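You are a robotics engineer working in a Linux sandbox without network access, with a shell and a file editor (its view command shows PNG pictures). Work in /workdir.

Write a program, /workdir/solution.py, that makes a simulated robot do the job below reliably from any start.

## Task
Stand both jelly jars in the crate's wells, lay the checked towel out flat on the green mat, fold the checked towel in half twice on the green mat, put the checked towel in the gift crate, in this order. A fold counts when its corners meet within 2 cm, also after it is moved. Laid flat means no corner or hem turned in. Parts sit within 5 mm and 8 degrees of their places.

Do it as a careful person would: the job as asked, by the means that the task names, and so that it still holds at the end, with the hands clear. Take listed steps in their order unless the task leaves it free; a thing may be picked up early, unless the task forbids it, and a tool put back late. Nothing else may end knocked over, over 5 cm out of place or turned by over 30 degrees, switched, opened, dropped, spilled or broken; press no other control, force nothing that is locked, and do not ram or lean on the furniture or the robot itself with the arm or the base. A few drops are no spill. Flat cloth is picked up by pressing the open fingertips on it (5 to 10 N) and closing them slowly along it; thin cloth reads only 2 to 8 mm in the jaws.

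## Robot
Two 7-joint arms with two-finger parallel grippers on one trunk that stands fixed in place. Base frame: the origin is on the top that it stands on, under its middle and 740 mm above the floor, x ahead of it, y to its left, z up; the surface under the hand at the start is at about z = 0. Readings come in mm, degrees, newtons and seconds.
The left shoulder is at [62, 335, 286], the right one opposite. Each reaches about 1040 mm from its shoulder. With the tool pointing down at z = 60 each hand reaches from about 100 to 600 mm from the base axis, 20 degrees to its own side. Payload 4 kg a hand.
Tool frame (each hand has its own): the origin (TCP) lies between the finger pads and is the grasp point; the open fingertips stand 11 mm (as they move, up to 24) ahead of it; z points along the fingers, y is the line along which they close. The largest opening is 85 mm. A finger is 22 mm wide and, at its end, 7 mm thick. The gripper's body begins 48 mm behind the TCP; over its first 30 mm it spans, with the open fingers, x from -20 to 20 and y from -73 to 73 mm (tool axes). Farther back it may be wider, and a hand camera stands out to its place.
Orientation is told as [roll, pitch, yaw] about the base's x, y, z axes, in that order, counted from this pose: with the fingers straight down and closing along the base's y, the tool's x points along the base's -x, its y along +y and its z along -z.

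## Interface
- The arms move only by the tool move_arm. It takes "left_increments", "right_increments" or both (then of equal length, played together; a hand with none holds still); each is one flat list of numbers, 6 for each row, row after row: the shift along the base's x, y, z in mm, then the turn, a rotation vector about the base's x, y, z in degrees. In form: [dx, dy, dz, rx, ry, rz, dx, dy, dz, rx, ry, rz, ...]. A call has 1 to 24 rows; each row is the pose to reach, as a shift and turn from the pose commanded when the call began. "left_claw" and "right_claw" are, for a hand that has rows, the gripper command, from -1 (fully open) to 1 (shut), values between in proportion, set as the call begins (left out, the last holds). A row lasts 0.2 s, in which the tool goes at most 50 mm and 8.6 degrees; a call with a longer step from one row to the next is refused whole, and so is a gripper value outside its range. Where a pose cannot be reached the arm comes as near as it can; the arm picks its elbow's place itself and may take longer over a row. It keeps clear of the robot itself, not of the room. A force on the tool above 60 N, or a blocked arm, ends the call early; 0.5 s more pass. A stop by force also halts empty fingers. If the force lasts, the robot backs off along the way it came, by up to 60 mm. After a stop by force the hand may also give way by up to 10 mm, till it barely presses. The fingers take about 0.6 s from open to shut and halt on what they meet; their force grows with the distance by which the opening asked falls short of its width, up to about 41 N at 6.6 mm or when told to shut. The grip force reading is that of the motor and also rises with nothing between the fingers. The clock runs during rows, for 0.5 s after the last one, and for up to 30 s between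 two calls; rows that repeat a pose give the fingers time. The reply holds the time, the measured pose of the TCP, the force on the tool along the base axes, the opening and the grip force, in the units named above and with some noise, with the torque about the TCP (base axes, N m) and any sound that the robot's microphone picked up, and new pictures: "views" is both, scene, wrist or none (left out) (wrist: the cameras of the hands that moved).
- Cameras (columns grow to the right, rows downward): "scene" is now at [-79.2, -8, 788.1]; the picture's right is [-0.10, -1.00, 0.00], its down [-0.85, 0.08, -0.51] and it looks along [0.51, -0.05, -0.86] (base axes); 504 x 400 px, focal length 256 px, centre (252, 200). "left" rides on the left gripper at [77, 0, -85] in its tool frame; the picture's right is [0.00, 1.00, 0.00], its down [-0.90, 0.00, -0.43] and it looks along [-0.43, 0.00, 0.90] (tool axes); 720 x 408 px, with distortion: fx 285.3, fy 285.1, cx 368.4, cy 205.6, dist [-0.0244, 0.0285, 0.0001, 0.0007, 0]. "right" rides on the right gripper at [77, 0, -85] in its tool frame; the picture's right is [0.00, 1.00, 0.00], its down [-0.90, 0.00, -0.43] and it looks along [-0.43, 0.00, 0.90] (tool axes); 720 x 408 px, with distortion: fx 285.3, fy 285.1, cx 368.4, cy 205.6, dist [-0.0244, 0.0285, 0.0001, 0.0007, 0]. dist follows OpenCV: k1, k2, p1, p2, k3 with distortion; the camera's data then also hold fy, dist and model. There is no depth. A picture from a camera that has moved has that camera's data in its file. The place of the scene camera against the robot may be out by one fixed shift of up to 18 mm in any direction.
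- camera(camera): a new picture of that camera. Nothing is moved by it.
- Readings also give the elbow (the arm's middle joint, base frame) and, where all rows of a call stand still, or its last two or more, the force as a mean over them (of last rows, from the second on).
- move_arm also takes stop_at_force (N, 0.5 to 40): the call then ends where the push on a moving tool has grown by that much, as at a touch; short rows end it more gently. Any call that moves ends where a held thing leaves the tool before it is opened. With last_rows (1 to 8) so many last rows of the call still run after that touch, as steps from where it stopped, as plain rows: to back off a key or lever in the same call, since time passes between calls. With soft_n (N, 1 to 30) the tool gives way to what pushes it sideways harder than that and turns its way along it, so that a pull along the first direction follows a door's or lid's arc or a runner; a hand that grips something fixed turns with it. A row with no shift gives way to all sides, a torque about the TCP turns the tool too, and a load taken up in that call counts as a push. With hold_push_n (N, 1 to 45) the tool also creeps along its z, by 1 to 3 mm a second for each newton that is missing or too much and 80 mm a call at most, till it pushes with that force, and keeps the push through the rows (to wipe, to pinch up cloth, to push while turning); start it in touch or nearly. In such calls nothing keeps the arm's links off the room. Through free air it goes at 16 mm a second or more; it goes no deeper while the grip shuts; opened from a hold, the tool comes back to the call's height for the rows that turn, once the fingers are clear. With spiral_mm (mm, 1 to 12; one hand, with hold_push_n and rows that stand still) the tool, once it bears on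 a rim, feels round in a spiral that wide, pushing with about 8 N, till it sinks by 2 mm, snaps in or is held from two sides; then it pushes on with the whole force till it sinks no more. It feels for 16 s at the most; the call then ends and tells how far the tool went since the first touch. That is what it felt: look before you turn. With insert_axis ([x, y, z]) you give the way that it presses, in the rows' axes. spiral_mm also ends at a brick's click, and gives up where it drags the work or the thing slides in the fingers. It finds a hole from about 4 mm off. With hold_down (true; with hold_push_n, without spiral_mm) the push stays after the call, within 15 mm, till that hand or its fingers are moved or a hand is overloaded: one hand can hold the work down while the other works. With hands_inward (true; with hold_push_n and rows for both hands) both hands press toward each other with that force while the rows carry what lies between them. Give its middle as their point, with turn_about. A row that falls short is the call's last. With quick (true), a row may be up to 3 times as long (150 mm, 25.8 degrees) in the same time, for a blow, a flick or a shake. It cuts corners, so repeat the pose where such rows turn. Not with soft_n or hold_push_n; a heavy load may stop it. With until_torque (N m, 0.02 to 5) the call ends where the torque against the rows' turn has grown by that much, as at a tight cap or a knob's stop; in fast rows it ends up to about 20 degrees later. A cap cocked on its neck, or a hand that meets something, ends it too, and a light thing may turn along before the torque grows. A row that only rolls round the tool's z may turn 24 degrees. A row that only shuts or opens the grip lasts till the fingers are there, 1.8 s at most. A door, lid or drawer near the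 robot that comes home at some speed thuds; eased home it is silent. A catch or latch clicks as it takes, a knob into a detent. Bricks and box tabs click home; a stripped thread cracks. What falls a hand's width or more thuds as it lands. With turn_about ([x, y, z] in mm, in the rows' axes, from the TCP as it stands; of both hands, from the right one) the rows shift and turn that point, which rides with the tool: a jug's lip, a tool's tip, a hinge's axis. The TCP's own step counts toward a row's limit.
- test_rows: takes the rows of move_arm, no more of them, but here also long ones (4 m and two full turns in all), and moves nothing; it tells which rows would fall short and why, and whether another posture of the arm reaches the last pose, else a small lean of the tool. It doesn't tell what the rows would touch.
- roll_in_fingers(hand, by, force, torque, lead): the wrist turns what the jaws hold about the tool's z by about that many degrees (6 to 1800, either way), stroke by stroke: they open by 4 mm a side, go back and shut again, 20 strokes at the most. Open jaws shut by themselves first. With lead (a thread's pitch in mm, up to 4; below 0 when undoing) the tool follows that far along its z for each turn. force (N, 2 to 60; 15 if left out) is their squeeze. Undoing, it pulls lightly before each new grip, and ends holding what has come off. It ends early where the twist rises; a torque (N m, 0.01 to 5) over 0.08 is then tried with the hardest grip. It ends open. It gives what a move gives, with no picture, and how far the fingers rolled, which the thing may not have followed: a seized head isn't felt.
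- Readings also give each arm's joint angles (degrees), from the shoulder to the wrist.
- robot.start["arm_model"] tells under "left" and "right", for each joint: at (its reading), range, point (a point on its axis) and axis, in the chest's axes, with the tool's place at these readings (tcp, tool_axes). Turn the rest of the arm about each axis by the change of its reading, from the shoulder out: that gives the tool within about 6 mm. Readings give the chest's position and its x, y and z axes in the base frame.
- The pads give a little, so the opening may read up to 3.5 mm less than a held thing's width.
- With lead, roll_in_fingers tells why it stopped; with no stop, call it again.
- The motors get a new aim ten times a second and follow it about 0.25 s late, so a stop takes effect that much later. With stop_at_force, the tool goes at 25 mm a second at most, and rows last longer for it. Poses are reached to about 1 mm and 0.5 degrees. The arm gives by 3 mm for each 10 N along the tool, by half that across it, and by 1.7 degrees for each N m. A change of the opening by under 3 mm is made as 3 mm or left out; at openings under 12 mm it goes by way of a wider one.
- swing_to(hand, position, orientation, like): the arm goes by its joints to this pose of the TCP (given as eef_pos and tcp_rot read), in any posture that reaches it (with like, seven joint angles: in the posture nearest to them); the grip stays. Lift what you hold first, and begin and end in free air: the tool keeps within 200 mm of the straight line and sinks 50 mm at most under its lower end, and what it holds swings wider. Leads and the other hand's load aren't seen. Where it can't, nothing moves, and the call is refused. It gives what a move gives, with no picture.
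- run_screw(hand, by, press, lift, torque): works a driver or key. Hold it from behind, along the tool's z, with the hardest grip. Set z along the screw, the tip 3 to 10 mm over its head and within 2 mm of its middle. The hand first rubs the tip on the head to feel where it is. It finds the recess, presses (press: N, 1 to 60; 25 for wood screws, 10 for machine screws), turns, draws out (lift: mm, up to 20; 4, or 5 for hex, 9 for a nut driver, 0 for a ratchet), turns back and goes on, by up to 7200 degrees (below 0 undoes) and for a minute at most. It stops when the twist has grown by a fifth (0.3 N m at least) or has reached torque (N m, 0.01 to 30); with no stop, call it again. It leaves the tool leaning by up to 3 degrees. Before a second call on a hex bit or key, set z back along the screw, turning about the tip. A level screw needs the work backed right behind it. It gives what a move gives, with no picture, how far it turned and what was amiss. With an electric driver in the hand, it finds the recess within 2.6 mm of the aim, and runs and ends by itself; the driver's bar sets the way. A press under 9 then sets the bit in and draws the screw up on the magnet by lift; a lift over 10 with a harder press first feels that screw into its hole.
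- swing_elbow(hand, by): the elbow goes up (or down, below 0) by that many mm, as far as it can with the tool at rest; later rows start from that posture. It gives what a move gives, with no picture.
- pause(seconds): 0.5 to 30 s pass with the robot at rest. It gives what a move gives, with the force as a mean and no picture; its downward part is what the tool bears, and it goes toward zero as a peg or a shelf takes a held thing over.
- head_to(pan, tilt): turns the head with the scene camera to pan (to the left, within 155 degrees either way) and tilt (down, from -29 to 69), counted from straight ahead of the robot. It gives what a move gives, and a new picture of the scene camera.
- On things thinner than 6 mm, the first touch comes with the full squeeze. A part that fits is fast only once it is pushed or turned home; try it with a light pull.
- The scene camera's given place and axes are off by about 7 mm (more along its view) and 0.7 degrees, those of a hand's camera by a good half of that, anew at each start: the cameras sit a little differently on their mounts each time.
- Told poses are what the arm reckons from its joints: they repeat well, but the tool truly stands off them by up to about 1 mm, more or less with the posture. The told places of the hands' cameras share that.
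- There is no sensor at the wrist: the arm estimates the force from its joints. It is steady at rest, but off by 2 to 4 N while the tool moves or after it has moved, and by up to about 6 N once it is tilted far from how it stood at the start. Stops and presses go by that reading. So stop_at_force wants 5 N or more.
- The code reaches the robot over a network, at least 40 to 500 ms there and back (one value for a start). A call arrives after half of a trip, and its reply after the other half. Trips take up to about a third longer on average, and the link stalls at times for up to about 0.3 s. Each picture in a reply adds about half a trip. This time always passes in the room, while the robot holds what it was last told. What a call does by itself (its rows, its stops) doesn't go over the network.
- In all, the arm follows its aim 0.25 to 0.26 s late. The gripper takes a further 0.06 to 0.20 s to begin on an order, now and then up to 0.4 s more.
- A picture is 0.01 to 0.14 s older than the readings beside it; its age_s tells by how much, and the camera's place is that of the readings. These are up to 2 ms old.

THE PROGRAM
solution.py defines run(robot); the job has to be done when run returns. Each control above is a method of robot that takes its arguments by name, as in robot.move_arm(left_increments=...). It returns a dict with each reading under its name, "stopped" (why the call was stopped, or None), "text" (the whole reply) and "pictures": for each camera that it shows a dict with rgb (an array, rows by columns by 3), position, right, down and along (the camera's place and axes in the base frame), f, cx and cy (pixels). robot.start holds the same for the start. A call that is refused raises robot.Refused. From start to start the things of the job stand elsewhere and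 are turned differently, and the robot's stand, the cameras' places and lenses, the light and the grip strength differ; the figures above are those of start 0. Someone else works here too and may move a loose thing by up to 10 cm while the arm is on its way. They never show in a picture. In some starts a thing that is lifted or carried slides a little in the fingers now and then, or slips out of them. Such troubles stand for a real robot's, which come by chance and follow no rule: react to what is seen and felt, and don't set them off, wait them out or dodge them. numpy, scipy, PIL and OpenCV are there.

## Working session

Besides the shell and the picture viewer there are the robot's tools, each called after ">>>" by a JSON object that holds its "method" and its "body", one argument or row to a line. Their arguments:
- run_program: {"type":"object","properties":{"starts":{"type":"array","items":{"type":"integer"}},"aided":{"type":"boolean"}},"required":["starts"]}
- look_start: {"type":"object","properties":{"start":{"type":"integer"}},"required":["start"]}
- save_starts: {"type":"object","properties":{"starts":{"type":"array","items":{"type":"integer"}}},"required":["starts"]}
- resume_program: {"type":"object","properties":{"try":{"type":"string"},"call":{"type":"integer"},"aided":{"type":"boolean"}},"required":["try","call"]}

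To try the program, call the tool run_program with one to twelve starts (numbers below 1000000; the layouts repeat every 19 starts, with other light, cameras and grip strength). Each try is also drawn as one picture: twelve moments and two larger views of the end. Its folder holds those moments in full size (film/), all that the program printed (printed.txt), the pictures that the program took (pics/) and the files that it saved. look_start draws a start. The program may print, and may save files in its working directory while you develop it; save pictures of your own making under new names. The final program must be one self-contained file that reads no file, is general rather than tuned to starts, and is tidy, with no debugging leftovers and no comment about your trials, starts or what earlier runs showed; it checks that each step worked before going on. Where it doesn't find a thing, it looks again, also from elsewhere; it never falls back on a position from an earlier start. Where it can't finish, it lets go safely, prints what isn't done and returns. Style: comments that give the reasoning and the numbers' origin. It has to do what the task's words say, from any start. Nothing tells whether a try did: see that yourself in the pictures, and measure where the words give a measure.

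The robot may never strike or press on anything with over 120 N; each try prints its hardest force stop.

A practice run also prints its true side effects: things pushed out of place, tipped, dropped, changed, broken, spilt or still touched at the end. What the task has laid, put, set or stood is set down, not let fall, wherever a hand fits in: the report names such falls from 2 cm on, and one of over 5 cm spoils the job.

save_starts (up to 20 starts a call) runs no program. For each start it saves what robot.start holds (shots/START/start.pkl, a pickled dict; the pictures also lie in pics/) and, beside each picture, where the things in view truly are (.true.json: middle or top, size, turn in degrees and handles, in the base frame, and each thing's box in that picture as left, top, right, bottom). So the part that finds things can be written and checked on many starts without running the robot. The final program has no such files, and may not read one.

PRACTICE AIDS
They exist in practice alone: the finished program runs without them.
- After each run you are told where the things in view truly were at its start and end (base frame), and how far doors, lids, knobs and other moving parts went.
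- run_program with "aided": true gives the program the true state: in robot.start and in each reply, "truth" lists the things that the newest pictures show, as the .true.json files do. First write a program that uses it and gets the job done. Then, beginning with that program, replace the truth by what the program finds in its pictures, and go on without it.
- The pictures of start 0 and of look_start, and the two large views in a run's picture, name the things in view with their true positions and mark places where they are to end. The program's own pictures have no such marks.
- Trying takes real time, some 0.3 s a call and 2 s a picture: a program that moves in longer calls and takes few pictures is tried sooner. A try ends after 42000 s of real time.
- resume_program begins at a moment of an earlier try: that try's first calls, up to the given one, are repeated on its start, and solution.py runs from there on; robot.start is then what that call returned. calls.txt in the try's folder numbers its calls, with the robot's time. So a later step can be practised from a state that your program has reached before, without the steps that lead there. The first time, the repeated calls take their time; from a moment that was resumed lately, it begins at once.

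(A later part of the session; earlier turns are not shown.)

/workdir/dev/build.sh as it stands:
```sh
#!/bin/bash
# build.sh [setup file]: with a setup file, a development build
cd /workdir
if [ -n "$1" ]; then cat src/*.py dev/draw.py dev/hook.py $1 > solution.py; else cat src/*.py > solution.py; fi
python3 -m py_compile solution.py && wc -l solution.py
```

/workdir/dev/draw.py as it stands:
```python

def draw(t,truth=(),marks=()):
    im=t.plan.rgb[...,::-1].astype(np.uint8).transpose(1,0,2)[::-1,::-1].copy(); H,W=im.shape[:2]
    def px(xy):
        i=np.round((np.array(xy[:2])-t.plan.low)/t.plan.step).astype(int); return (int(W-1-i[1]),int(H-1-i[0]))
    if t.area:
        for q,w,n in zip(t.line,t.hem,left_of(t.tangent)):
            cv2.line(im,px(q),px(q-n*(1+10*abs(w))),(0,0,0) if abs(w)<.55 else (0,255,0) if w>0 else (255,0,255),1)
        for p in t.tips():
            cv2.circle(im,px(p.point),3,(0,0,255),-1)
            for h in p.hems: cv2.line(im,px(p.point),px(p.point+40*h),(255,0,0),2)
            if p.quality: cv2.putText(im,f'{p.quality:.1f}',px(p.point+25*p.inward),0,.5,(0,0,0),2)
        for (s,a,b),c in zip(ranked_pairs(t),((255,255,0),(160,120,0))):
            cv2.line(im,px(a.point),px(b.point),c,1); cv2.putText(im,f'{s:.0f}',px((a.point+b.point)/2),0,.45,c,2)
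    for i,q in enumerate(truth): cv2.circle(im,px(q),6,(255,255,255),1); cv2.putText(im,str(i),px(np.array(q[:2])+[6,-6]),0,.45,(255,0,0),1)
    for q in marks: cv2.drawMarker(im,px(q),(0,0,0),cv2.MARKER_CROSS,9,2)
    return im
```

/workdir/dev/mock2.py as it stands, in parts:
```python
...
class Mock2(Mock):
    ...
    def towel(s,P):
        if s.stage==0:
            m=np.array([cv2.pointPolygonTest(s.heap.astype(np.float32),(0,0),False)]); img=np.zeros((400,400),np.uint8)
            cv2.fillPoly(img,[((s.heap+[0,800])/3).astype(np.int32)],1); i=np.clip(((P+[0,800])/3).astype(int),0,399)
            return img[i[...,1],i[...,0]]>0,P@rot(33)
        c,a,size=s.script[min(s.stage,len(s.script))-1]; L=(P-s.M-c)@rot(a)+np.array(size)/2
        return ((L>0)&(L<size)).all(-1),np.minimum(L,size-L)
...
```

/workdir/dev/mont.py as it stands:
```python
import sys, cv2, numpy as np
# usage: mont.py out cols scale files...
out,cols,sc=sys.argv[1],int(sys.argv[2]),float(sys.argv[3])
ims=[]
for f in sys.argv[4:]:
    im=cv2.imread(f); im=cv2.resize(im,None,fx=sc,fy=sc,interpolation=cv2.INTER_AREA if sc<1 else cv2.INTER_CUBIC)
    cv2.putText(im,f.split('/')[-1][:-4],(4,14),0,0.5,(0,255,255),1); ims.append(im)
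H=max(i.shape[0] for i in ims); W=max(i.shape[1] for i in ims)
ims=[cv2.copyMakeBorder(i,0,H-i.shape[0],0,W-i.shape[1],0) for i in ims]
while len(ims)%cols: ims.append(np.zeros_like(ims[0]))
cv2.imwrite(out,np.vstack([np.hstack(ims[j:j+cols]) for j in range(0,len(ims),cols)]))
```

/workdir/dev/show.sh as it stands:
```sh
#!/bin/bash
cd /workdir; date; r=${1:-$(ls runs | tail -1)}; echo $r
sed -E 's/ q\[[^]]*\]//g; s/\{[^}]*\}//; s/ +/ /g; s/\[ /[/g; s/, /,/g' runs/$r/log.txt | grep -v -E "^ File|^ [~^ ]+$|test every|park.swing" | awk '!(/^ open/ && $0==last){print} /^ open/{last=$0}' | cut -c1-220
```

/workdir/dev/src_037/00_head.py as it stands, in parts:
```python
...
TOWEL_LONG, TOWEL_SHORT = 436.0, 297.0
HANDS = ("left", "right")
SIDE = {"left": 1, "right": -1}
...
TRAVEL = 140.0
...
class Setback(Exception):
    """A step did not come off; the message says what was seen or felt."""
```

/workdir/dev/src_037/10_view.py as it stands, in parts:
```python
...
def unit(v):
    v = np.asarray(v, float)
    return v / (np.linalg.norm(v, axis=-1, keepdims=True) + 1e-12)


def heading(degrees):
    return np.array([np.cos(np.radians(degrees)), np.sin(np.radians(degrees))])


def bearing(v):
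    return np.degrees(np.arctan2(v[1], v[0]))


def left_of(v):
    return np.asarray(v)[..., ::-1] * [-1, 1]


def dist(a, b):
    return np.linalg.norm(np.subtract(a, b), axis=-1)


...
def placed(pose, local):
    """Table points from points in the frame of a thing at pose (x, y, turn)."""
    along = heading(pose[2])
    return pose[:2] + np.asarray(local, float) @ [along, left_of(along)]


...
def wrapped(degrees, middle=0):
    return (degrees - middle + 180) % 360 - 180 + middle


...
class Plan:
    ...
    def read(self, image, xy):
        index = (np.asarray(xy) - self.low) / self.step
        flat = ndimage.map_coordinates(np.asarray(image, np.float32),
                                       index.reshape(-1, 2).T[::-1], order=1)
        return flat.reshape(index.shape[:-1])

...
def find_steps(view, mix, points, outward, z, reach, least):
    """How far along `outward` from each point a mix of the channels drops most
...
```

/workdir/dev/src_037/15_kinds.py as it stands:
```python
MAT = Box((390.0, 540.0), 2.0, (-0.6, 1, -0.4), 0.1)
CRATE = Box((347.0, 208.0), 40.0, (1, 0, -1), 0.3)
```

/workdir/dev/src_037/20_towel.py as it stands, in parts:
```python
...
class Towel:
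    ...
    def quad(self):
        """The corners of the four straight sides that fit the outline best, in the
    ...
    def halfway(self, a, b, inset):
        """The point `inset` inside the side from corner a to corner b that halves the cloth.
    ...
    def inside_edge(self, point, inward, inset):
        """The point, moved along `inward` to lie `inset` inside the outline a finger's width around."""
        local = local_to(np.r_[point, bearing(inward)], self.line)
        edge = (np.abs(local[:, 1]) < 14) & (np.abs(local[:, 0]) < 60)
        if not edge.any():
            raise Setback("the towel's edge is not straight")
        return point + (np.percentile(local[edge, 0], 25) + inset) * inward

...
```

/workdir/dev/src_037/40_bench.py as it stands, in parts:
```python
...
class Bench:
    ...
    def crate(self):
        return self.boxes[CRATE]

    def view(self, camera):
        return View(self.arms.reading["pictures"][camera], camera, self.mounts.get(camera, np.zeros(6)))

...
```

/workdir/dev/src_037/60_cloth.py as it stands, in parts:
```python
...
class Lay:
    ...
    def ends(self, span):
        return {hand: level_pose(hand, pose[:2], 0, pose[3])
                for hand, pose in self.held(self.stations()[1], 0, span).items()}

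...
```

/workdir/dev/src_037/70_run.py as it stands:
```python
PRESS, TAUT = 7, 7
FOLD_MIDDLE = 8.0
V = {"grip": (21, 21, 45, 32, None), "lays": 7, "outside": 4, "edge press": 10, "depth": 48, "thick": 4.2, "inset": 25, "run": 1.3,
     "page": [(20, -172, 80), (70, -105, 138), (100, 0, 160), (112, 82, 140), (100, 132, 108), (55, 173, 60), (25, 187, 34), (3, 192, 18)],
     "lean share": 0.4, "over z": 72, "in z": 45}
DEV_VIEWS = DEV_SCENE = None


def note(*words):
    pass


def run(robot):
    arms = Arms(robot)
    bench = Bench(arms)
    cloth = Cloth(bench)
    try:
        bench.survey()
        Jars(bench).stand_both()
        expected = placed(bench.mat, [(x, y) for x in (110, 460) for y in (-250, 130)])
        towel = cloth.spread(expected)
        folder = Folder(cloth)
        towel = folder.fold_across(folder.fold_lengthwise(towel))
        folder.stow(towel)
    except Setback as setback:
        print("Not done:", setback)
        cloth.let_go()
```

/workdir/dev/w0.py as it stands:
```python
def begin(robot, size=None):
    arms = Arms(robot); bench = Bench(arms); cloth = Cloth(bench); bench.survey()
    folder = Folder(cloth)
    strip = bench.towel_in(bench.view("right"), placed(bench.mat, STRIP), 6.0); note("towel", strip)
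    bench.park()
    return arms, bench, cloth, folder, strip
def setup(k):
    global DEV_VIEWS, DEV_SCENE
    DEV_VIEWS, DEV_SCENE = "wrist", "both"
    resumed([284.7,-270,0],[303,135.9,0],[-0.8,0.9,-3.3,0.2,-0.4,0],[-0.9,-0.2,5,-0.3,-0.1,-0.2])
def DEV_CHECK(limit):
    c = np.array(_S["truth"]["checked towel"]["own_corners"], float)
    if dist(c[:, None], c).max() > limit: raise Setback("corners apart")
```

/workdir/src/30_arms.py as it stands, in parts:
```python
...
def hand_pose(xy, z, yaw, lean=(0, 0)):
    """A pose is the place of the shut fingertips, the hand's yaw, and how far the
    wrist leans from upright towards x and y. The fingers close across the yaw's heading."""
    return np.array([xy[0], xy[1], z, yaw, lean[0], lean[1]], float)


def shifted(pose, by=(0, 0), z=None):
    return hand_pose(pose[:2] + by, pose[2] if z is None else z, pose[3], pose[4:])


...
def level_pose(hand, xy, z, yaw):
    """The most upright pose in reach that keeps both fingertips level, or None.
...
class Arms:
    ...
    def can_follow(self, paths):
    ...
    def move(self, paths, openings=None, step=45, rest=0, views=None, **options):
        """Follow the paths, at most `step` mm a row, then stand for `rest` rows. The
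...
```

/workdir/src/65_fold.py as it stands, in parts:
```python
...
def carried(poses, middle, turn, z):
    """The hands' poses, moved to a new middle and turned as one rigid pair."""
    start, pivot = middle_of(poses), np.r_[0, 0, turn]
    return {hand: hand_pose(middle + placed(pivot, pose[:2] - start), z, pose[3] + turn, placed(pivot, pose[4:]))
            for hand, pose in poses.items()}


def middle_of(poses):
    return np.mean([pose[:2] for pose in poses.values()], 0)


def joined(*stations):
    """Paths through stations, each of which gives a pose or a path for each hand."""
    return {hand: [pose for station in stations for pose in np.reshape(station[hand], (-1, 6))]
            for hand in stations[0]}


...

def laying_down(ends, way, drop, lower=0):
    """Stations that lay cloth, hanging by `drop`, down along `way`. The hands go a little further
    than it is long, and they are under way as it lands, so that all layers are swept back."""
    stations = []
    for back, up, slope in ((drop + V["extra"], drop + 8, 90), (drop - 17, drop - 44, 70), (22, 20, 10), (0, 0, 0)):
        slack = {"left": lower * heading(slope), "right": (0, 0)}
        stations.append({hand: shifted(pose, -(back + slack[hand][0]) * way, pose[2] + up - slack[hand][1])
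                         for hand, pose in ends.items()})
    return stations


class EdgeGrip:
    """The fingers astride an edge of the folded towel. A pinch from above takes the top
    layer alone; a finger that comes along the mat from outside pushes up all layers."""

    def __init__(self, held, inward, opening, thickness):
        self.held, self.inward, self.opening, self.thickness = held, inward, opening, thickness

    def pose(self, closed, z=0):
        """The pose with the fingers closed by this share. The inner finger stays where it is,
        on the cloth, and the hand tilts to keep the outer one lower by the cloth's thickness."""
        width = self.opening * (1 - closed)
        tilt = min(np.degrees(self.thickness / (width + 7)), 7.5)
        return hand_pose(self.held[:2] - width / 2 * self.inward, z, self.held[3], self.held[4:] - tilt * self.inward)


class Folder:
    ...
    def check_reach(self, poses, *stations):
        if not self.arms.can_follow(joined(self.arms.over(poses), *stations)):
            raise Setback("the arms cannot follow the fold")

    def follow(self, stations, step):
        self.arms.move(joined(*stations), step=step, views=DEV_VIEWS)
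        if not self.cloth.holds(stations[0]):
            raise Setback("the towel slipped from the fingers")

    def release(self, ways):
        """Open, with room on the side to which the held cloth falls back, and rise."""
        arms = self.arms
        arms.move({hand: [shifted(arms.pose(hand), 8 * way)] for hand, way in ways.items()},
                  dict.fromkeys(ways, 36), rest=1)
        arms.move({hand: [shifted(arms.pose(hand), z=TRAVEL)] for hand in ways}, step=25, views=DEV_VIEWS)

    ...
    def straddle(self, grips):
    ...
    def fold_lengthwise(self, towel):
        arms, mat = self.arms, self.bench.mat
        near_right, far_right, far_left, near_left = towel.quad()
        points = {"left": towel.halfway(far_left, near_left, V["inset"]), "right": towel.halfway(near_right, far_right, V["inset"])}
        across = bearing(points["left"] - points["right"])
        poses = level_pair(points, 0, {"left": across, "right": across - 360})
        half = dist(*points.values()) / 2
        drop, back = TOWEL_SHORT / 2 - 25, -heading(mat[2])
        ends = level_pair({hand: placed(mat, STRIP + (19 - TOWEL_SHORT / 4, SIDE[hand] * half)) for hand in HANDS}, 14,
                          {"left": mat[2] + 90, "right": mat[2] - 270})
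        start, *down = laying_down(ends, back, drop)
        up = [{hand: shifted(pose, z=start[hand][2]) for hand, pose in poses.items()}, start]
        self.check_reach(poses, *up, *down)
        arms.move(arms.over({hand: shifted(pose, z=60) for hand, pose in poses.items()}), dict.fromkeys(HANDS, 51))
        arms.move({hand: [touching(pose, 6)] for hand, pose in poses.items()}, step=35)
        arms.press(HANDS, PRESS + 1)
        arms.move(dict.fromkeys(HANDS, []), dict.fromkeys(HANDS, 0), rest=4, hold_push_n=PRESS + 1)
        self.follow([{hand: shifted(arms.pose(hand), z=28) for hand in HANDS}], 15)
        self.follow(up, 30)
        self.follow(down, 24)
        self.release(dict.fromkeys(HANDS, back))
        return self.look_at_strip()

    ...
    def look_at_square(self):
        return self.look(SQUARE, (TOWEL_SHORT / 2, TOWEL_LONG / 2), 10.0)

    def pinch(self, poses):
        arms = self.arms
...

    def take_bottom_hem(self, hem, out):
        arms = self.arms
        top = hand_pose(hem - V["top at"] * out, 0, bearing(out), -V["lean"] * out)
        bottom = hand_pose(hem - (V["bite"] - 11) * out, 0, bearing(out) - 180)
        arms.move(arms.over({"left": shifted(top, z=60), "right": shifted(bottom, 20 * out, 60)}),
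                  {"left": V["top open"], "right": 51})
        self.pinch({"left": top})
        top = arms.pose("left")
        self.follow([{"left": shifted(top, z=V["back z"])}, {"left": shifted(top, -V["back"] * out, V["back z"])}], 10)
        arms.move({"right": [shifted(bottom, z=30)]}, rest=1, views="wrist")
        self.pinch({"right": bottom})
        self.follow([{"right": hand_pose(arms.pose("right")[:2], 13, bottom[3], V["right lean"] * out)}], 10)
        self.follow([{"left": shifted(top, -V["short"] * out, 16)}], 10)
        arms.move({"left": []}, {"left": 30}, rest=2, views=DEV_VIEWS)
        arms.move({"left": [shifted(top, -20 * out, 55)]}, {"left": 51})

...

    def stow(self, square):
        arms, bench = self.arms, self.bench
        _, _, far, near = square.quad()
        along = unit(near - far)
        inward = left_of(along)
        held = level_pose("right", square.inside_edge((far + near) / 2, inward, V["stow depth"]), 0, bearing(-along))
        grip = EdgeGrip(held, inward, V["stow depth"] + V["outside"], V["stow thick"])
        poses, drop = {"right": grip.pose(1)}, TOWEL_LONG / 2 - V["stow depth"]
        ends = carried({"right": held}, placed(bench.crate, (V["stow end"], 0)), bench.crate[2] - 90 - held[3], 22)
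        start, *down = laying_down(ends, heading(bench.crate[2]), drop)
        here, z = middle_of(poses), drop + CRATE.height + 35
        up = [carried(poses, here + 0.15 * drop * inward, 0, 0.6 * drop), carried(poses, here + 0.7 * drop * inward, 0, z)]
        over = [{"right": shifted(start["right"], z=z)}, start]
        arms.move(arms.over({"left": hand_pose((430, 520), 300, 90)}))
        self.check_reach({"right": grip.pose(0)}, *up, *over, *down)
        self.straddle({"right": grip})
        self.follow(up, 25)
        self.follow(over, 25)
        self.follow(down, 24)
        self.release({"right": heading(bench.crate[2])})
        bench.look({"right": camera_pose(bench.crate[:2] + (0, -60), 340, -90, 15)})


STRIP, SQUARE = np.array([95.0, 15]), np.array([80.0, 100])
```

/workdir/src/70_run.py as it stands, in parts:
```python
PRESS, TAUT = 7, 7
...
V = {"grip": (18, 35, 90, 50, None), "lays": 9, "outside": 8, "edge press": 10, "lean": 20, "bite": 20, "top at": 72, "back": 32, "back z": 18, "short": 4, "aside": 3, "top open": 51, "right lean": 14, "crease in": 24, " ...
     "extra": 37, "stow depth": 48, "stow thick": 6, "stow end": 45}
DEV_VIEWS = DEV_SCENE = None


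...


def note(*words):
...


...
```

View /workdir/view/m.png

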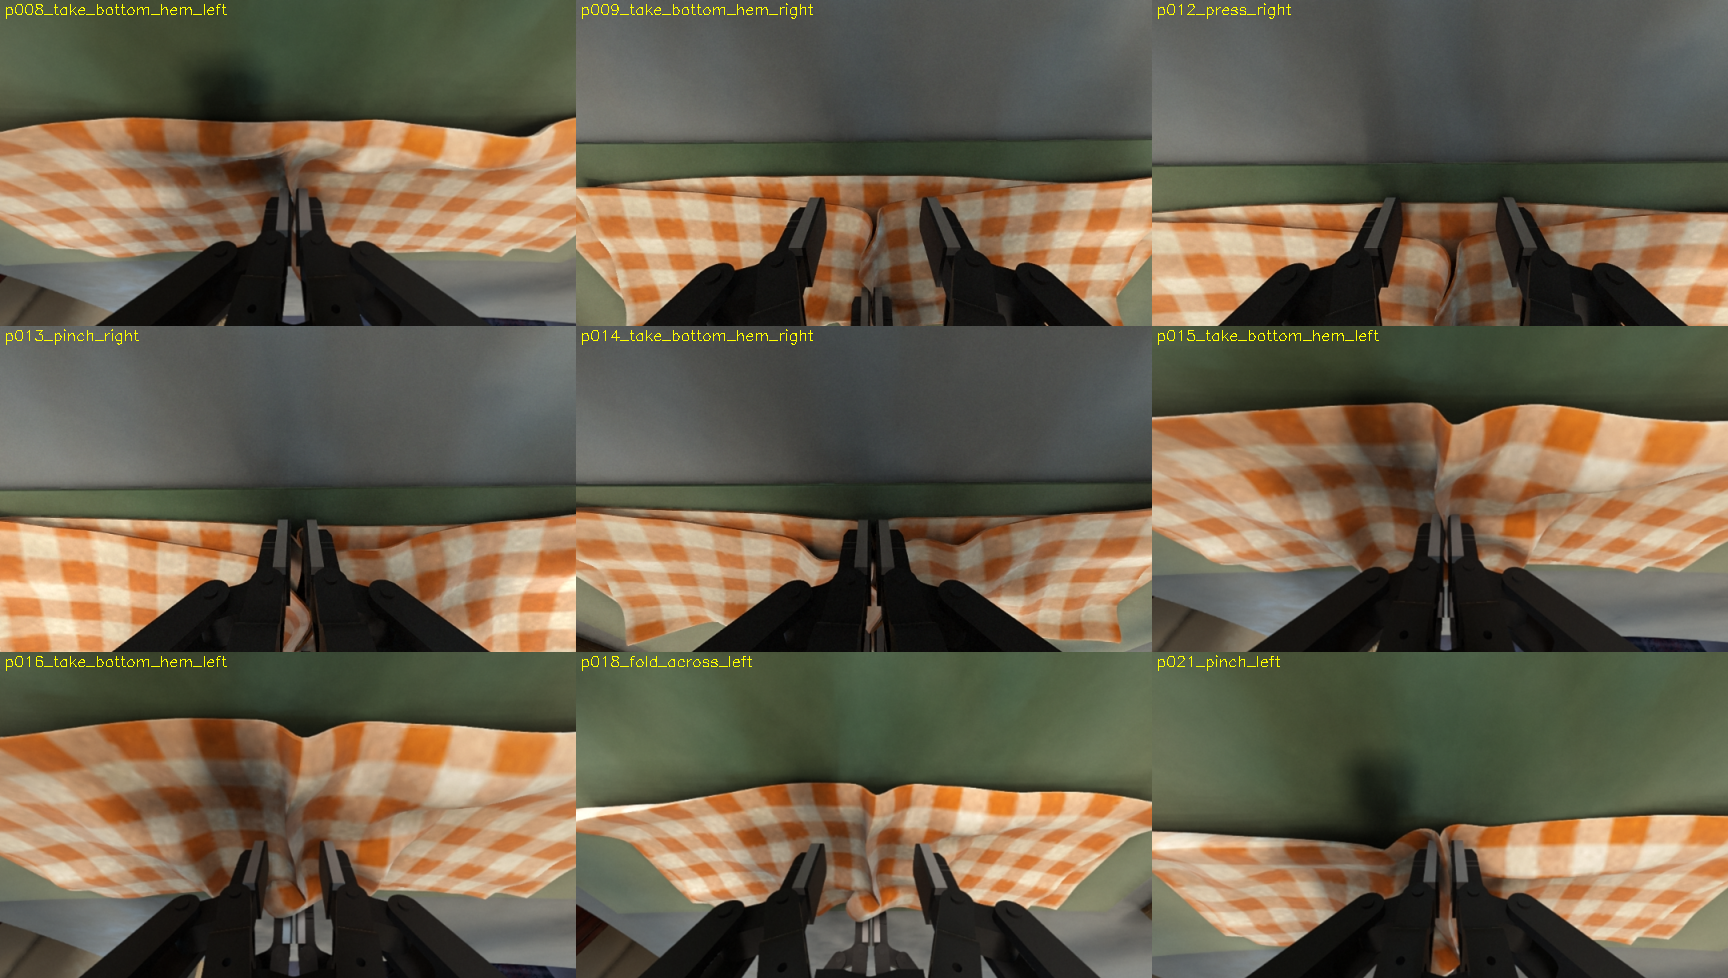

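```bash
cd /workdir; mkdir -p dev/src_045; cp src/*.py dev/src_045/; python3 - <<'EOF'
import re
p='src/65_fold.py'; s=open(p).read()
a=s.index('def laying_down'); b=s.index('class EdgeGrip')
s=s[:a]+'''def laying_down(ends, way, drop, sweep):
    """Stations that lay cloth, hanging by `drop`, down along `way`. As it lands the hands go
    on almost level by `sweep`, which turns the ends of all layers back and leaves no tuck."""
    legs = ((drop + sweep, drop + 8), (drop + 0.55 * sweep, drop - 22), (drop - 15, drop - 47), (22, 20), (0, 0))
    return [{hand: shifted(pose, -back * way, pose[2] + up) for hand, pose in ends.items()} for back, up in legs]


'''+s[b:]
s=s.replace('start, *down = laying_down(ends, back, drop)','start, *down = laying_down(ends, back, drop, V["sweep1"])')
s=s.replace('''        points = {"left": towel.halfway(far_left, near_left, V["inset"]), "right": towel.halfway(near_right, far_right, V["inset"])}
''','''        points = {"left": towel.halfway(far_left, near_left, V["inset"]), "right": towel.halfway(near_right, far_right, V["inset"])}
        points = {hand: point + V["aside1"] * heading(mat[2]) for hand, point in points.items()}
''')
a=s.index('    def take_bottom_hem'); b=s.index('    def stow')
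s=s[:a]+'''    def hem_below(self, hem, out):
        """How far beyond `hem` the right hand's camera sees the cloth end, between the fingers."""
        points = hem + np.arange(-18, 19, 3.0)[:, None] * left_of(out)
        shift, good = find_steps(self.bench.view("right"), (1, 0, 0), points, np.tile(out, (len(points), 1)),
                                 MAT.height + 2, 22, 0.4)
        note("hem", shift, good.sum())
        if good.mean() < 0.5:
            raise Setback("the lower hem is not in sight")
        return np.percentile(shift[good], 25)

    def take_bottom_hem(self, hem, out):
        arms = self.arms
        top = hand_pose(hem - V["top at"] * out, 0, bearing(out), -V["lean"] * out)
        bottom = hand_pose(hem - (V["bite"] - 11) * out, 0, bearing(out) - 180)
        arms.move(arms.over({"left": shifted(top, z=60), "right": shifted(bottom, 20 * out, 60)}),
                  {"left": V["top open"], "right": V["bottom open"]})
        self.pinch({"left": top})
        top = arms.pose("left")
        self.follow([{"left": shifted(top, z=V["back z"])}, {"left": shifted(top, -V["back"] * out, V["back z"])}], 10)
        arms.move({"right": [shifted(bottom, z=30)]}, rest=1, views="wrist")
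        beyond = self.hem_below(hem, out)
        self.pinch({"right": shifted(bottom, beyond * out)})
        self.follow([{"right": hand_pose(arms.pose("right")[:2], 13, bottom[3], V["right lean"] * out)}], 10)
        self.follow([{"left": shifted(top, (beyond - V["bite"] + V["push"]) * out, 14)}], 10)
        arms.move({"left": []}, {"left": 30}, rest=2, views=DEV_VIEWS)
        arms.move({"left": [shifted(top, -25 * out, 55)]}, {"left": 51})

    def fold_across(self, strip):
        arms, mat = self.arms, self.bench.mat
        near_right, far_right, far_left, near_left = strip.quad()
        crease, hem = strip.halfway(near_left, near_right, 0), strip.halfway(far_right, far_left, 0)
        out = unit(hem - crease)
        crease, hem = crease - V["aside"] * left_of(out), hem - V["aside"] * left_of(out)
        poses = {"left": hand_pose(crease + V["crease in"] * out, 0, bearing(out), -V["crease lean"] * out),
                 "right": hand_pose(hem - (V["bite"] - 11) * out, 0, bearing(out) - 180, V["right lean"] * out)}
        drop, way = TOWEL_LONG / 2 - 18, left_of(heading(mat[2]))
        goal = placed(mat, SQUARE + (TOWEL_SHORT / 4 - (hem - middle_of(poses)) @ out, TOWEL_LONG / 4 - 19))
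        start, *down = laying_down(carried(poses, goal, mat[2] - bearing(out), 16), way, drop, V["sweep2"])
        self.check_reach(poses, start, *down)
        self.take_bottom_hem(hem, out)
        arms.move({"left": [shifted(poses["left"], z=45)]}, views=DEV_VIEWS)
        self.pinch({"left": poses["left"]})
        poses = {hand: arms.pose(hand) for hand in HANDS}
        self.follow([{hand: shifted(pose, z=28) for hand, pose in poses.items()}], 10)
        poses["left"][:2] -= V["taut"] * out
        poses["left"][4:] = -V["carry lean"] * out
        start, *down = laying_down(carried(poses, goal, mat[2] - bearing(out), 16), way, drop, V["sweep2"])
        self.follow([{hand: shifted(pose, z=start[hand][2]) for hand, pose in poses.items()}, start], 25)
        if DEV_VIEWS: arms.move(dict.fromkeys(HANDS, []), rest=4, views=DEV_VIEWS)
        DEV_CHECK(70)
        self.follow(down[:2], 24)
        self.follow(down[2:], 24)
        self.release(dict.fromkeys(HANDS, way))
        DEV_CHECK(35)
        arms.move({hand: [shifted(arms.pose(hand), (0, 120 * SIDE[hand]), TRAVEL + 40)] for hand in HANDS})
        return self.look_at_square()

'''+s[b:]
s=s.replace('''poses, drop = {"right": grip.pose(1)}, TOWEL_LONG / 2 - V["stow depth"]''','''poses, drop = {"right": grip.pose(1)}, TOWEL_LONG / 2 - 30''')
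a=s.index('        start, *down = laying_down(ends, heading(bench.crate[2]), drop)'); b=s.index('        arms.move(arms.over({"left": hand_pose((430, 520)')
s=s[:a]+'''        here, z = middle_of(poses), drop + CRATE.height + 25
        up = [carried(poses, here + 0.15 * drop * inward, 0, 0.6 * drop), carried(poses, here + 0.7 * drop * inward, 0, z)]
        over, *down = [{"right": shifted(ends["right"], -back * heading(bench.crate[2]), height)}
                       for back, height in ((V["stow run"], z), (V["stow run"], drop + 22), (150, drop - 15), (70, 95), (20, 42), (0, 22))]
        over = [over, down.pop(0)]
'''+s[b:]
s=s.replace('''        self.follow(over, 25)
        self.follow(down, 24)
        self.release({"right": heading''','''        self.follow(over, 25)
        self.follow(down[:2], 24)
        self.follow(down[2:], 24)
        self.release({"right": heading''')
open(p,'w').write(s)
p='src/70_run.py'; s=open(p).read()
a=s.index('V = {'); b=s.index('DEV_VIEWS =')
s=s[:a]+'''V = {"grip": (18, 35, 90, 50, None), "lays": 9, "outside": 8, "edge press": 10, "inset": 25, "aside1": 3, "sweep1": 50,
     "lean": 20, "bite": 14, "top at": 72, "back": 32, "back z": 15, "push": 3, "aside": 3, "top open": 40, "bottom open": 51,
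     "right lean": 14, "crease in": 24, "taut": 2, "crease lean": 20, "carry lean": 10, "sweep2": 110,
     "stow depth": 48, "stow thick": 6, "stow end": 45, "stow run": 245}
'''+s[b:]
open(p,'w').write(s)
EOF
cat > dev/w2.py <<'EOF'
def _run(robot):
    arms, bench, cloth, folder, strip = begin(robot)
    folder.stow(folder.fold_across(strip))
EOF
dev/build.sh "dev/w0.py dev/w2.py"
```

```text
1665 solution.py
```

>>> {"method": "resume_program", "body": {
  "try": "039_start7",
  "call": 79,
  "aided": true
}}

```text
start 7: the program ran to its end; ended at 216 s after 2 calls; force stops 0; side effects: none; picture: runs/047_start7/film.png
truly, at the start (base frame, mm): cactus jelly jar middle [473.0, 343.0, 41.0], turned 130.0 degrees; cactus jelly jar middle [281.0, 343.0, 41.0], turned -121.0 degrees; checked towel middle [612.0, -312.0, 19.0], its own corners [[735.0, -411.0, 16.0], [636.0, -414.0, 5.0], [522.0, -248.0, 1.0], [665.0, -242.0, 24.0]], 22% lying open; green mat top [285.0, -270.0, 2.0], turned 90.0 degrees; gift crate top [269.0, 135.0, 5.0], turned 90.0 degrees; gift crate middle [303.0, 135.0, 20.0], turned 90.0 degrees
truly, at the end (base frame, mm): cactus jelly jar middle [473.0, 343.0, 41.0], turned 130.0 degrees; cactus jelly jar middle [281.0, 343.0, 41.0], turned -121.0 degrees; checked towel middle [386.0, -255.0, 5.0], its own corners [[447.0, -39.0, 3.0], [451.0, -41.0, 9.0], [451.0, -472.0, 5.0], [444.0, -471.0, 3.0]], 50% lying open; green mat top [285.0, -270.0, 2.0], turned 90.0 degrees; gift crate top [269.0, 135.0, 5.0], turned 90.0 degrees; gift crate middle [303.0, 135.0, 20.0], turned 90.0 degrees
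0.49 | ution.py", line 1665, in _run
    folder.stow(folder.fold_across(strip))
                ~~~~~~~~~~~~~~~~~~^^^^^^^
  File "solution.py", line 1484, in fold_across
    self.check_reach(poses, start, *down)
    ~~~~~~~~~~~~~~~~^^^^^^^^^^^^^^^^^^^^^
  File "solution.py", line 1377, in check_reach
    raise Setback("the arms cannot follow the fold")
<run_path>.Setback: the arms cannot follow the fold
 | sim 216s wall 17s
```

```bash
cd /workdir; dev/show.sh | grep -v -E "pinch|press"; r=runs/$(ls runs | tail -1); python3 dev/mont.py view/m.png 4 0.65 $(ls $r/p0*.png | grep -v -E "press|look_left" | head -24)
```

```text
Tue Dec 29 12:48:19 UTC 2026
047_start7
TOWEL 0 area 0.49 open 0.5 top 19.0 own [[447,-39,3],[451,-41,9],[451,-472,5],[444,-471,3]] d03 432 d12 431 d01 7 d23 7 dmax 433
2 test left hand would fall short: row 10,11,12 (row 10: the arm would meet the other arm; short by 57.0 mm and 3.0 degrees; another posture of the arm reaches the last pose)
Traceback (most recent call last):
<run_path>.Setback: the arms cannot follow the fold
ls: cannot access 'runs/047_start7/p0*.png': No such file or directory
Traceback (most recent call last):
  File "/workdir/dev/mont.py", line 8, in <module>
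    H=max(i.shape[0] for i in ims); W=max(i.shape[1] for i in ims)
ValueError: max() iterable argument is empty
```

View /workdir/view/m.png

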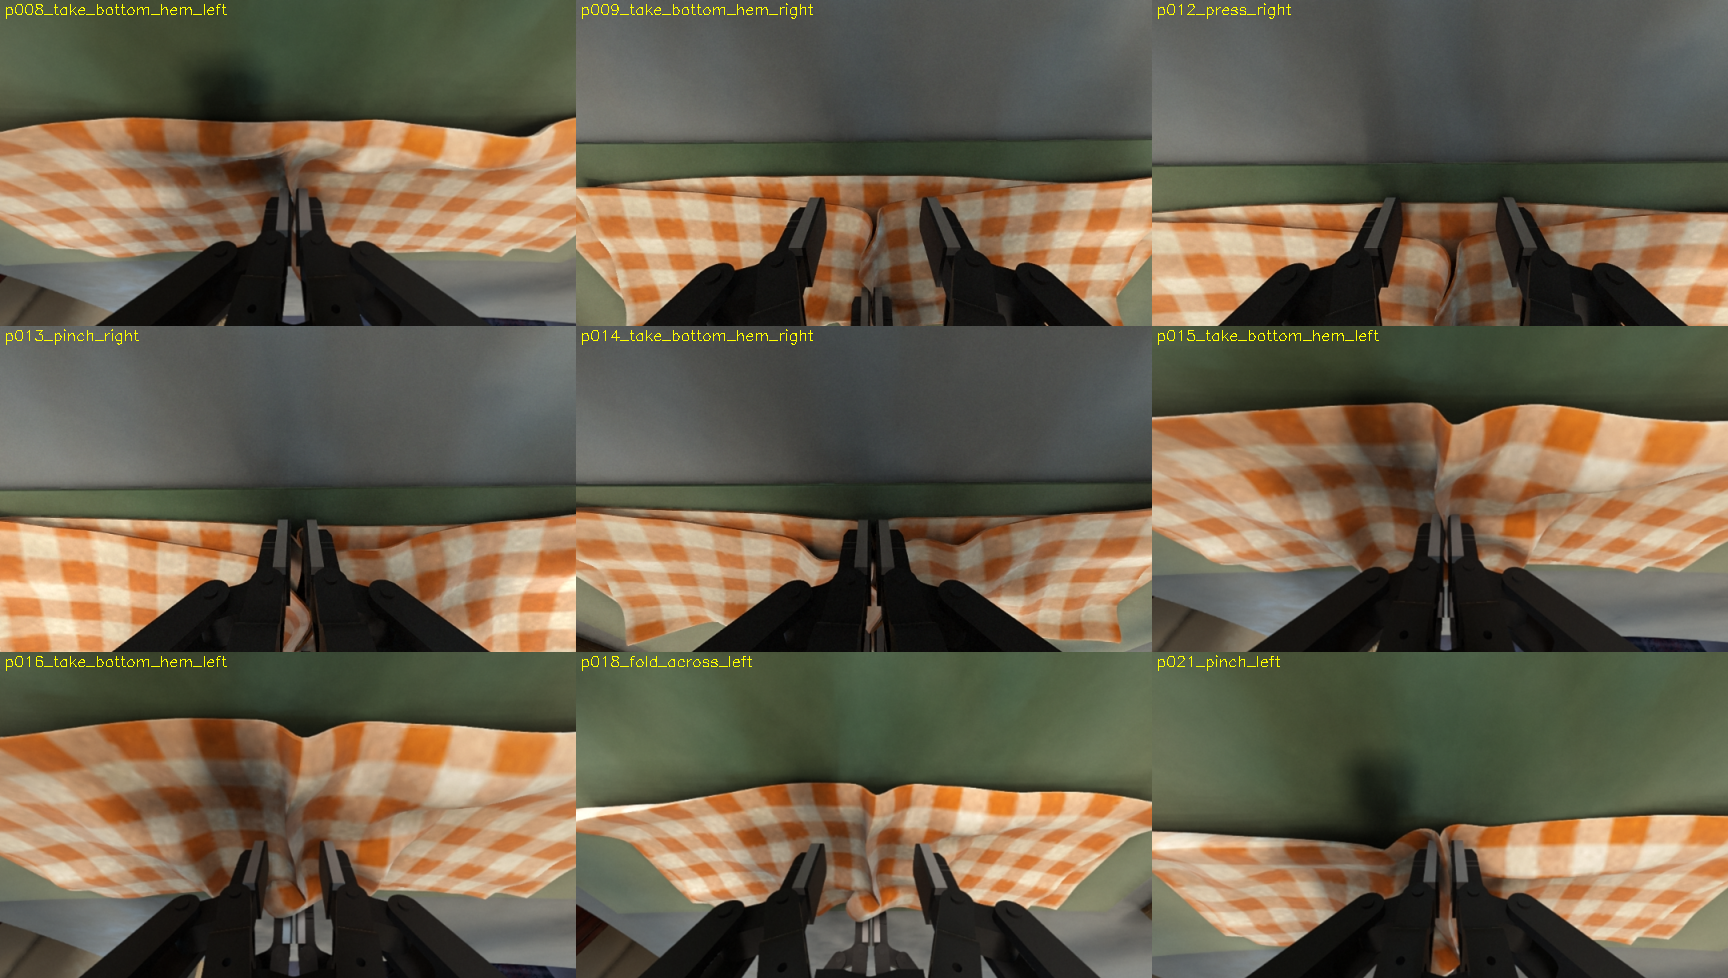

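```bash
cd /workdir; python3 - <<'EOF'
p='src/65_fold.py'; s=open(p).read()
a=s.index('    def fold_across'); b=s.index('        self.follow(down[:2], 24)\n        self.follow(down[2:], 24)\n        self.release(dict.fromkeys(HANDS, way))')
s=s[:a]+'''    def across_poses(self, crease, hem):
        out = unit(hem - crease)
        return {"left": hand_pose(crease + V["crease in"] * out, 0, bearing(out), -V["crease lean"] * out),
                "right": hand_pose(hem - (V["bite"] - 11) * out, 0, bearing(out) - 180, V["right lean"] * out)}

    def across_stations(self, poses):
        mat = self.bench.mat
        out, way = heading(mat[2]), left_of(heading(mat[2]))
        span = dist(poses["left"][:2], poses["right"][:2]) + V["taut"]
        hem = placed(mat, SQUARE + (TOWEL_SHORT / 4 - 3, TOWEL_LONG / 4 - 19))
        ends = {"left": hand_pose(hem - span * out, 16, mat[2], V["way lean"] * way - V["carry lean"] * out),
                "right": hand_pose(hem, 16, mat[2] - 180, V["way lean"] * way + V["right lean"] * out)}
        start, *down = laying_down(ends, way, TOWEL_LONG / 2 - 18, V["sweep2"])
        return [{hand: np.r_[pose[:2], start[hand][2:]] for hand, pose in poses.items()}, start], down

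    def fold_across(self, strip):
        arms, mat = self.arms, self.bench.mat
        near_right, far_right, far_left, near_left = strip.quad()
        crease, hem = strip.halfway(near_left, near_right, 0), strip.halfway(far_right, far_left, 0)
        out, way = unit(hem - crease), left_of(heading(mat[2]))
        crease, hem = crease - V["aside"] * left_of(out), hem - V["aside"] * left_of(out)
        poses = self.across_poses(crease, hem)
        up, down = self.across_stations(poses)
        self.check_reach(poses, *up, *down)
        self.take_bottom_hem(hem, out)
        arms.move({"left": [shifted(poses["left"], z=45)]}, views=DEV_VIEWS)
        self.pinch({"left": poses["left"]})
        poses = {hand: arms.pose(hand) for hand in HANDS}
        self.follow([{hand: shifted(pose, z=28) for hand, pose in poses.items()}], 10)
        up, down = self.across_stations(poses)
        self.follow(up, 25)
        if DEV_VIEWS: arms.move(dict.fromkeys(HANDS, []), rest=4, views=DEV_VIEWS)
        DEV_CHECK(70)
'''+s[b:]
s=s.replace("np.array([80.0, 100])","np.array([100.0, 125])")
a=s.index('    def stow'); b=s.index('        self.straddle({"right": grip})')
s=s[:a]+'''    def stow_stations(self, held, inward):
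        crate = self.bench.crate
        poses, drop = {"right": held}, TOWEL_LONG / 2 - 30
        end = carried(poses, placed(crate, (V["stow end"], 0)), wrapped(crate[2] + 180 - bearing(inward)), 22)["right"]
        z = drop + CRATE.height + 25
        up = [carried(poses, held[:2] + 0.15 * drop * inward, 0, 0.6 * drop), carried(poses, held[:2] + 0.7 * drop * inward, 0, z)]
        legs = ((V["stow run"], z), (V["stow run"], drop + 22), (150, drop - 15), (70, 95), (20, 42), (0, 22))
        stations = [{"right": shifted(end, -back * heading(crate[2]), height)} for back, height in legs]
        return up, stations[:2], stations[2:]

    def stow(self, square):
        arms, bench = self.arms, self.bench
        _, _, far, near = square.quad()
        along = unit(near - far)
        inward = left_of(along)
        held = level_pose("right", square.inside_edge((far + near) / 2, inward, V["stow depth"]), 0, bearing(-along) + V["stow yaw"])
        grip = EdgeGrip(held, inward, V["stow depth"] + V["outside"], V["stow thick"])
        up, over, down = self.stow_stations(held, inward)
        arms.move(arms.over({"left": hand_pose((430, 520), 300, 90)}))
        self.check_reach({"right": grip.pose(0)}, *up, *over, *down)
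'''+s[b:]
open(p,'w').write(s)
p='src/70_run.py'; s=open(p).read()
s=s.replace('"sweep2": 110,','"sweep2": 85, "way lean": 20, "stow yaw": -180,')
open(p,'w').write(s)
EOF
cat > dev/w3.py <<'EOF'
def _run(robot):
    arms, bench, cloth, folder, strip = begin(robot)
    mats = [(285,-220),(285,-270),(285,-320),(235,-270)]
    for m in mats:
        mat = bench.boxes[MAT] = np.array([*m, 0.0]); bench.boxes[CRATE] = mat + (18, 405, 0)
        crease, hem = placed(mat, STRIP + (-72, 0)), placed(mat, STRIP + (82, 0))
        poses = folder.across_poses(crease, hem); up, down = folder.across_stations(poses)
        note("across", m); arms.can_follow(joined(arms.over(poses), *up, *down))
        top = hand_pose(hem - (72, 0), 0, 0, (-20, 0))
        note("top", m); arms.can_follow(joined(arms.over({"left": top, "right": shifted(poses["right"], (20, 0), 60)}), {"left": shifted(top, (-32, 0), 15), "right": hand_pose(hem - (3, 0), 0, -180)}))
    arms.move(arms.over({"left": hand_pose((430, 520), 300, 90)}))
    for m in mats:
        mat = bench.boxes[MAT] = np.array([*m, 0.0]); bench.boxes[CRATE] = mat + (18, 405, 0)
        for yaw in (0, -180):
            held = level_pose("right", placed(mat, SQUARE + (0, 109 - 48)), 0, yaw)
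            up, over, down = folder.stow_stations(held, np.array([0, -1.0]))
            note("stow", m, yaw); arms.can_follow(joined(arms.over({"right": held}), *up, *over, *down))
EOF
dev/build.sh "dev/w0.py dev/w3.py"
```

```text
1693 solution.py
```

>>> {"method": "resume_program", "body": {
  "try": "039_start7",
  "call": 79,
  "aided": true
}}

```text
start 7: the program ran to its end; ended at 220 s after 18 calls; force stops 0; side effects: none; picture: runs/048_start7/film.png
truly, at the start (base frame, mm): cactus jelly jar middle [473.0, 343.0, 41.0], turned 130.0 degrees; cactus jelly jar middle [281.0, 343.0, 41.0], turned -121.0 degrees; checked towel middle [612.0, -312.0, 19.0], its own corners [[735.0, -411.0, 16.0], [636.0, -414.0, 5.0], [522.0, -248.0, 1.0], [665.0, -242.0, 24.0]], 22% lying open; green mat top [285.0, -270.0, 2.0], turned 90.0 degrees; gift crate top [269.0, 135.0, 5.0], turned 90.0 degrees; gift crate middle [303.0, 135.0, 20.0], turned 90.0 degrees
truly, at the end (base frame, mm): cactus jelly jar middle [473.0, 343.0, 41.0], turned 130.0 degrees; cactus jelly jar middle [281.0, 343.0, 41.0], turned -121.0 degrees; checked towel middle [386.0, -255.0, 5.0], its own corners [[447.0, -39.0, 3.0], [451.0, -41.0, 9.0], [451.0, -472.0, 5.0], [444.0, -471.0, 3.0]], 50% lying open; green mat top [285.0, -270.0, 2.0], turned 90.0 degrees; gift crate top [269.0, 135.0, 5.0], turned 90.0 degrees; press lid middle [348.0, 515.0, 21.0], turned 90.0 degrees; press base middle [310.0, 730.0, 14.0], turned 90.0 degrees; press lever middle [190.0, 480.0, 25.0], turned 180.0 degrees
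0.49 | sim 220s wall 41s
```

```bash
cd /workdir; dev/show.sh
```

```text
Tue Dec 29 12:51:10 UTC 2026
048_start7
TOWEL 0 area 0.49 open 0.5 top 19.0 own [[447,-39,3],[451,-41,9],[451,-472,5],[444,-471,3]] d03 432 d12 431 d01 7 d23 7 dmax 433
NOTE across (285,-220)
NOTE top (285,-220)
NOTE across (285,-270)
NOTE top (285,-270)
NOTE across (285,-320)
6 test left hand would fall short: row 6 (row 6: the arm would meet the other arm; short by 8.0 mm and 0.0 degrees; another posture of the arm reaches the last pose)
NOTE top (285,-320)
NOTE across (235,-270)
NOTE top (235,-270)
10 <module> t 219.7 l:[429.8 520.7 299.3 90. 0.2 -0.1] F[-0.9,-0.7,0.4] w85.2
NOTE stow (285,-220) 0
NOTE stow (285,-220) -180
NOTE stow (285,-270) 0
NOTE stow (285,-270) -180
NOTE stow (285,-320) 0
NOTE stow (285,-320) -180
NOTE stow (235,-270) 0
NOTE stow (235,-270) -180
```

```bash
cd /workdir; dev/build.sh "dev/w0.py dev/w2.py"
```

```text
1679 solution.py
```

>>> {"method": "resume_program", "body": {
  "try": "039_start7",
  "call": 79,
  "aided": true
}}

```text
start 7: the program ran to its end; ended at 268 s after 24 calls; force stops 0; side effects: gift towel is still touched; picture: runs/049_start7/film.png
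truly, at the start (base frame, mm): cactus jelly jar middle [473.0, 343.0, 41.0], turned 130.0 degrees; cactus jelly jar middle [281.0, 343.0, 41.0], turned -121.0 degrees; checked towel middle [612.0, -312.0, 19.0], its own corners [[735.0, -411.0, 16.0], [636.0, -414.0, 5.0], [522.0, -248.0, 1.0], [665.0, -242.0, 24.0]], 22% lying open; green mat top [285.0, -270.0, 2.0], turned 90.0 degrees; gift crate top [269.0, 135.0, 5.0], turned 90.0 degrees; gift crate middle [303.0, 135.0, 20.0], turned 90.0 degrees
truly, at the end (base frame, mm): cactus jelly jar middle [281.0, 343.0, 41.0], turned -121.0 degrees; checked towel middle [374.0, -345.0, 138.0], its own corners [[458.0, -325.0, 26.0], [419.0, -326.0, 23.0], [401.0, -361.0, 43.0], [411.0, -362.0, 27.0]], 9% lying open; green mat top [285.0, -270.0, 2.0], turned 90.0 degrees; gift crate top [269.0, 135.0, 5.0], turned 90.0 degrees
0.49 | _run
    folder.stow(folder.fold_across(strip))
                ~~~~~~~~~~~~~~~~~~^^^^^^^
  File "solution.py", line 1505, in fold_across
    DEV_CHECK(70)
    ~~~~~~~~~^^^^
  File "solution.py", line 1676, in DEV_CHECK
    if dist(c[:, None], c).max() > limit: raise Setback("corners apart")
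                                          ^^^^^^^^^^^^^^^^^^^^^^^^^^^^^^
<run_path>.Setback: corners apart
 | sim 268s wall 563s
```

```bash
cd /workdir; dev/show.sh | grep -v -E "pinch|press"; r=runs/$(ls runs | tail -1); python3 dev/mont.py view/m.png 4 0.6 $(ls $r/p0*.png | grep -v -E "press|look_left|pinch_left" | head -24)
```

```text
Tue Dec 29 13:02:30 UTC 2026
049_start7
TOWEL 0 area 0.49 open 0.5 top 19.0 own [[447,-39,3],[451,-41,9],[451,-472,5],[444,-471,3]] d03 432 d12 431 d01 7 d23 7 dmax 433
3 fold_across.take_bottom_hem t 221.6 l:[388.8 -258.4 59.2 -0.4 -20.2 -0.1] F[0.0,-0.9,-0.3] w39.6 r:[477.4 -259.8 59.8 -180.1 0.3 -0.1] F[-1.0,1.0,0.3] w51.1
7 fold_across.take_bottom_hem t 232.6 l:[360.7 -258.2 9. -0.7 -20.1 0.5] F[-0.4,0.6,0.2] w1.9
 open 0.49 top 28.0 own [[441,-43,8],[450,-75,9],[454,-442,4],[443,-470,3]] d03 427 d12 367 d01 33 d23 30 dmax 427
8 fold_across.take_bottom_hem t 233.6 r:[457.3 -258.7 29.6 -180.7 -0.2 0. ] F[1.3,0.2,2.0] w51.1
NOTE hem [-5.8 -6. -6.3 -6.4 -6.3 -6.4 -6.4 -6.4 -6.4 -6.4 -6.5 -6.6 -6.7] 13
13 fold_across.take_bottom_hem t 246.0 r:[450.8 -259.3 9.1 -180.8 14.2 -0.2] F[-1.1,0.2,-1.0] w2.4
 open 0.47 top 34.0 own [[464,-64,8],[467,-96,8],[468,-423,5],[460,-451,3]] d03 387 d12 327 d01 32 d23 29 dmax 387
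14 fold_across.take_bottom_hem t 247.0 l:[375.3 -259.8 12.8 -0.6 -19.9 0.5] F[-1.3,-0.1,0.0] w1.9
 open 0.46 top 34.0 own [[464,-64,8],[467,-95,8],[468,-424,4],[460,-451,3]] d03 387 d12 329 d01 31 d23 28 dmax 387
15 fold_across.take_bottom_hem t 248.7 l:[375. -259.7 12.8 -0.7 -20. 0.5] F[-1.2,-0.3,-0.1] w30.0
 open 0.46 top 33.0 own [[464,-64,8],[467,-95,8],[468,-424,4],[460,-451,3]] d03 387 d12 329 d01 31 d23 28 dmax 387
16 fold_across.take_bottom_hem t 249.6 l:[368.1 -260.3 55.9 -0.6 -19.9 1.1] F[-0.9,0.1,0.7] w50.9
17 fold_across t 250.4 l:[339.2 -258.1 45.1 -1. -20.2 0.4] F[-1.0,0.8,-0.7] w50.9
 open 0.42 top 39.0 own [[434,-68,6],[434,-100,8],[451,-427,4],[441,-452,3]] d03 384 d12 327 d01 32 d23 27 dmax 384
22 fold_across t 262.5 l:[341.1 -257.6 23.6 -0.5 -19.9 0.1] F[-1.3,-0.2,-1.0] w2.9 r:[450.8 -259.2 29. -180.8 14.2 -0.2] F[0.3,1.7,-0.8] w2.4
 open 0.42 top 56.0 own [[434,-68,6],[435,-99,8],[451,-426,4],[441,-452,3]] d03 384 d12 327 d01 31 d23 28 dmax 384
23 fold_across t 265.9 l:[345.1 -340.3 223.7 -0. -10. 19.8] F[-0.2,0.9,-0.1] w2.9 r:[456.2 -340.3 222.9 -179.8 14.1 20.1] F[-0.7,1.7,1.1] w2.4
 open 0.09 top 241.0 own [[456,-319,27],[420,-324,23],[400,-360,43],[410,-358,26]] d03 60 d12 46 d01 37 d23 20 dmax 71
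24 fold_across t 267.6 l:[345.4 -339.8 223.7 -0. -10. 19.8] F[-0.2,0.8,-0.1] w2.9 r:[456.3 -340. 222.8 -179.8 14.1 20.1] F[-0.6,1.7,1.1] w2.4
 open 0.09 top 241.0 own [[458,-325,26],[419,-325,23],[401,-362,43],[411,-363,27]] d03 60 d12 46 d01 39 d23 19 dmax 70
Traceback (most recent call last):
<run_path>.Setback: corners apart
```

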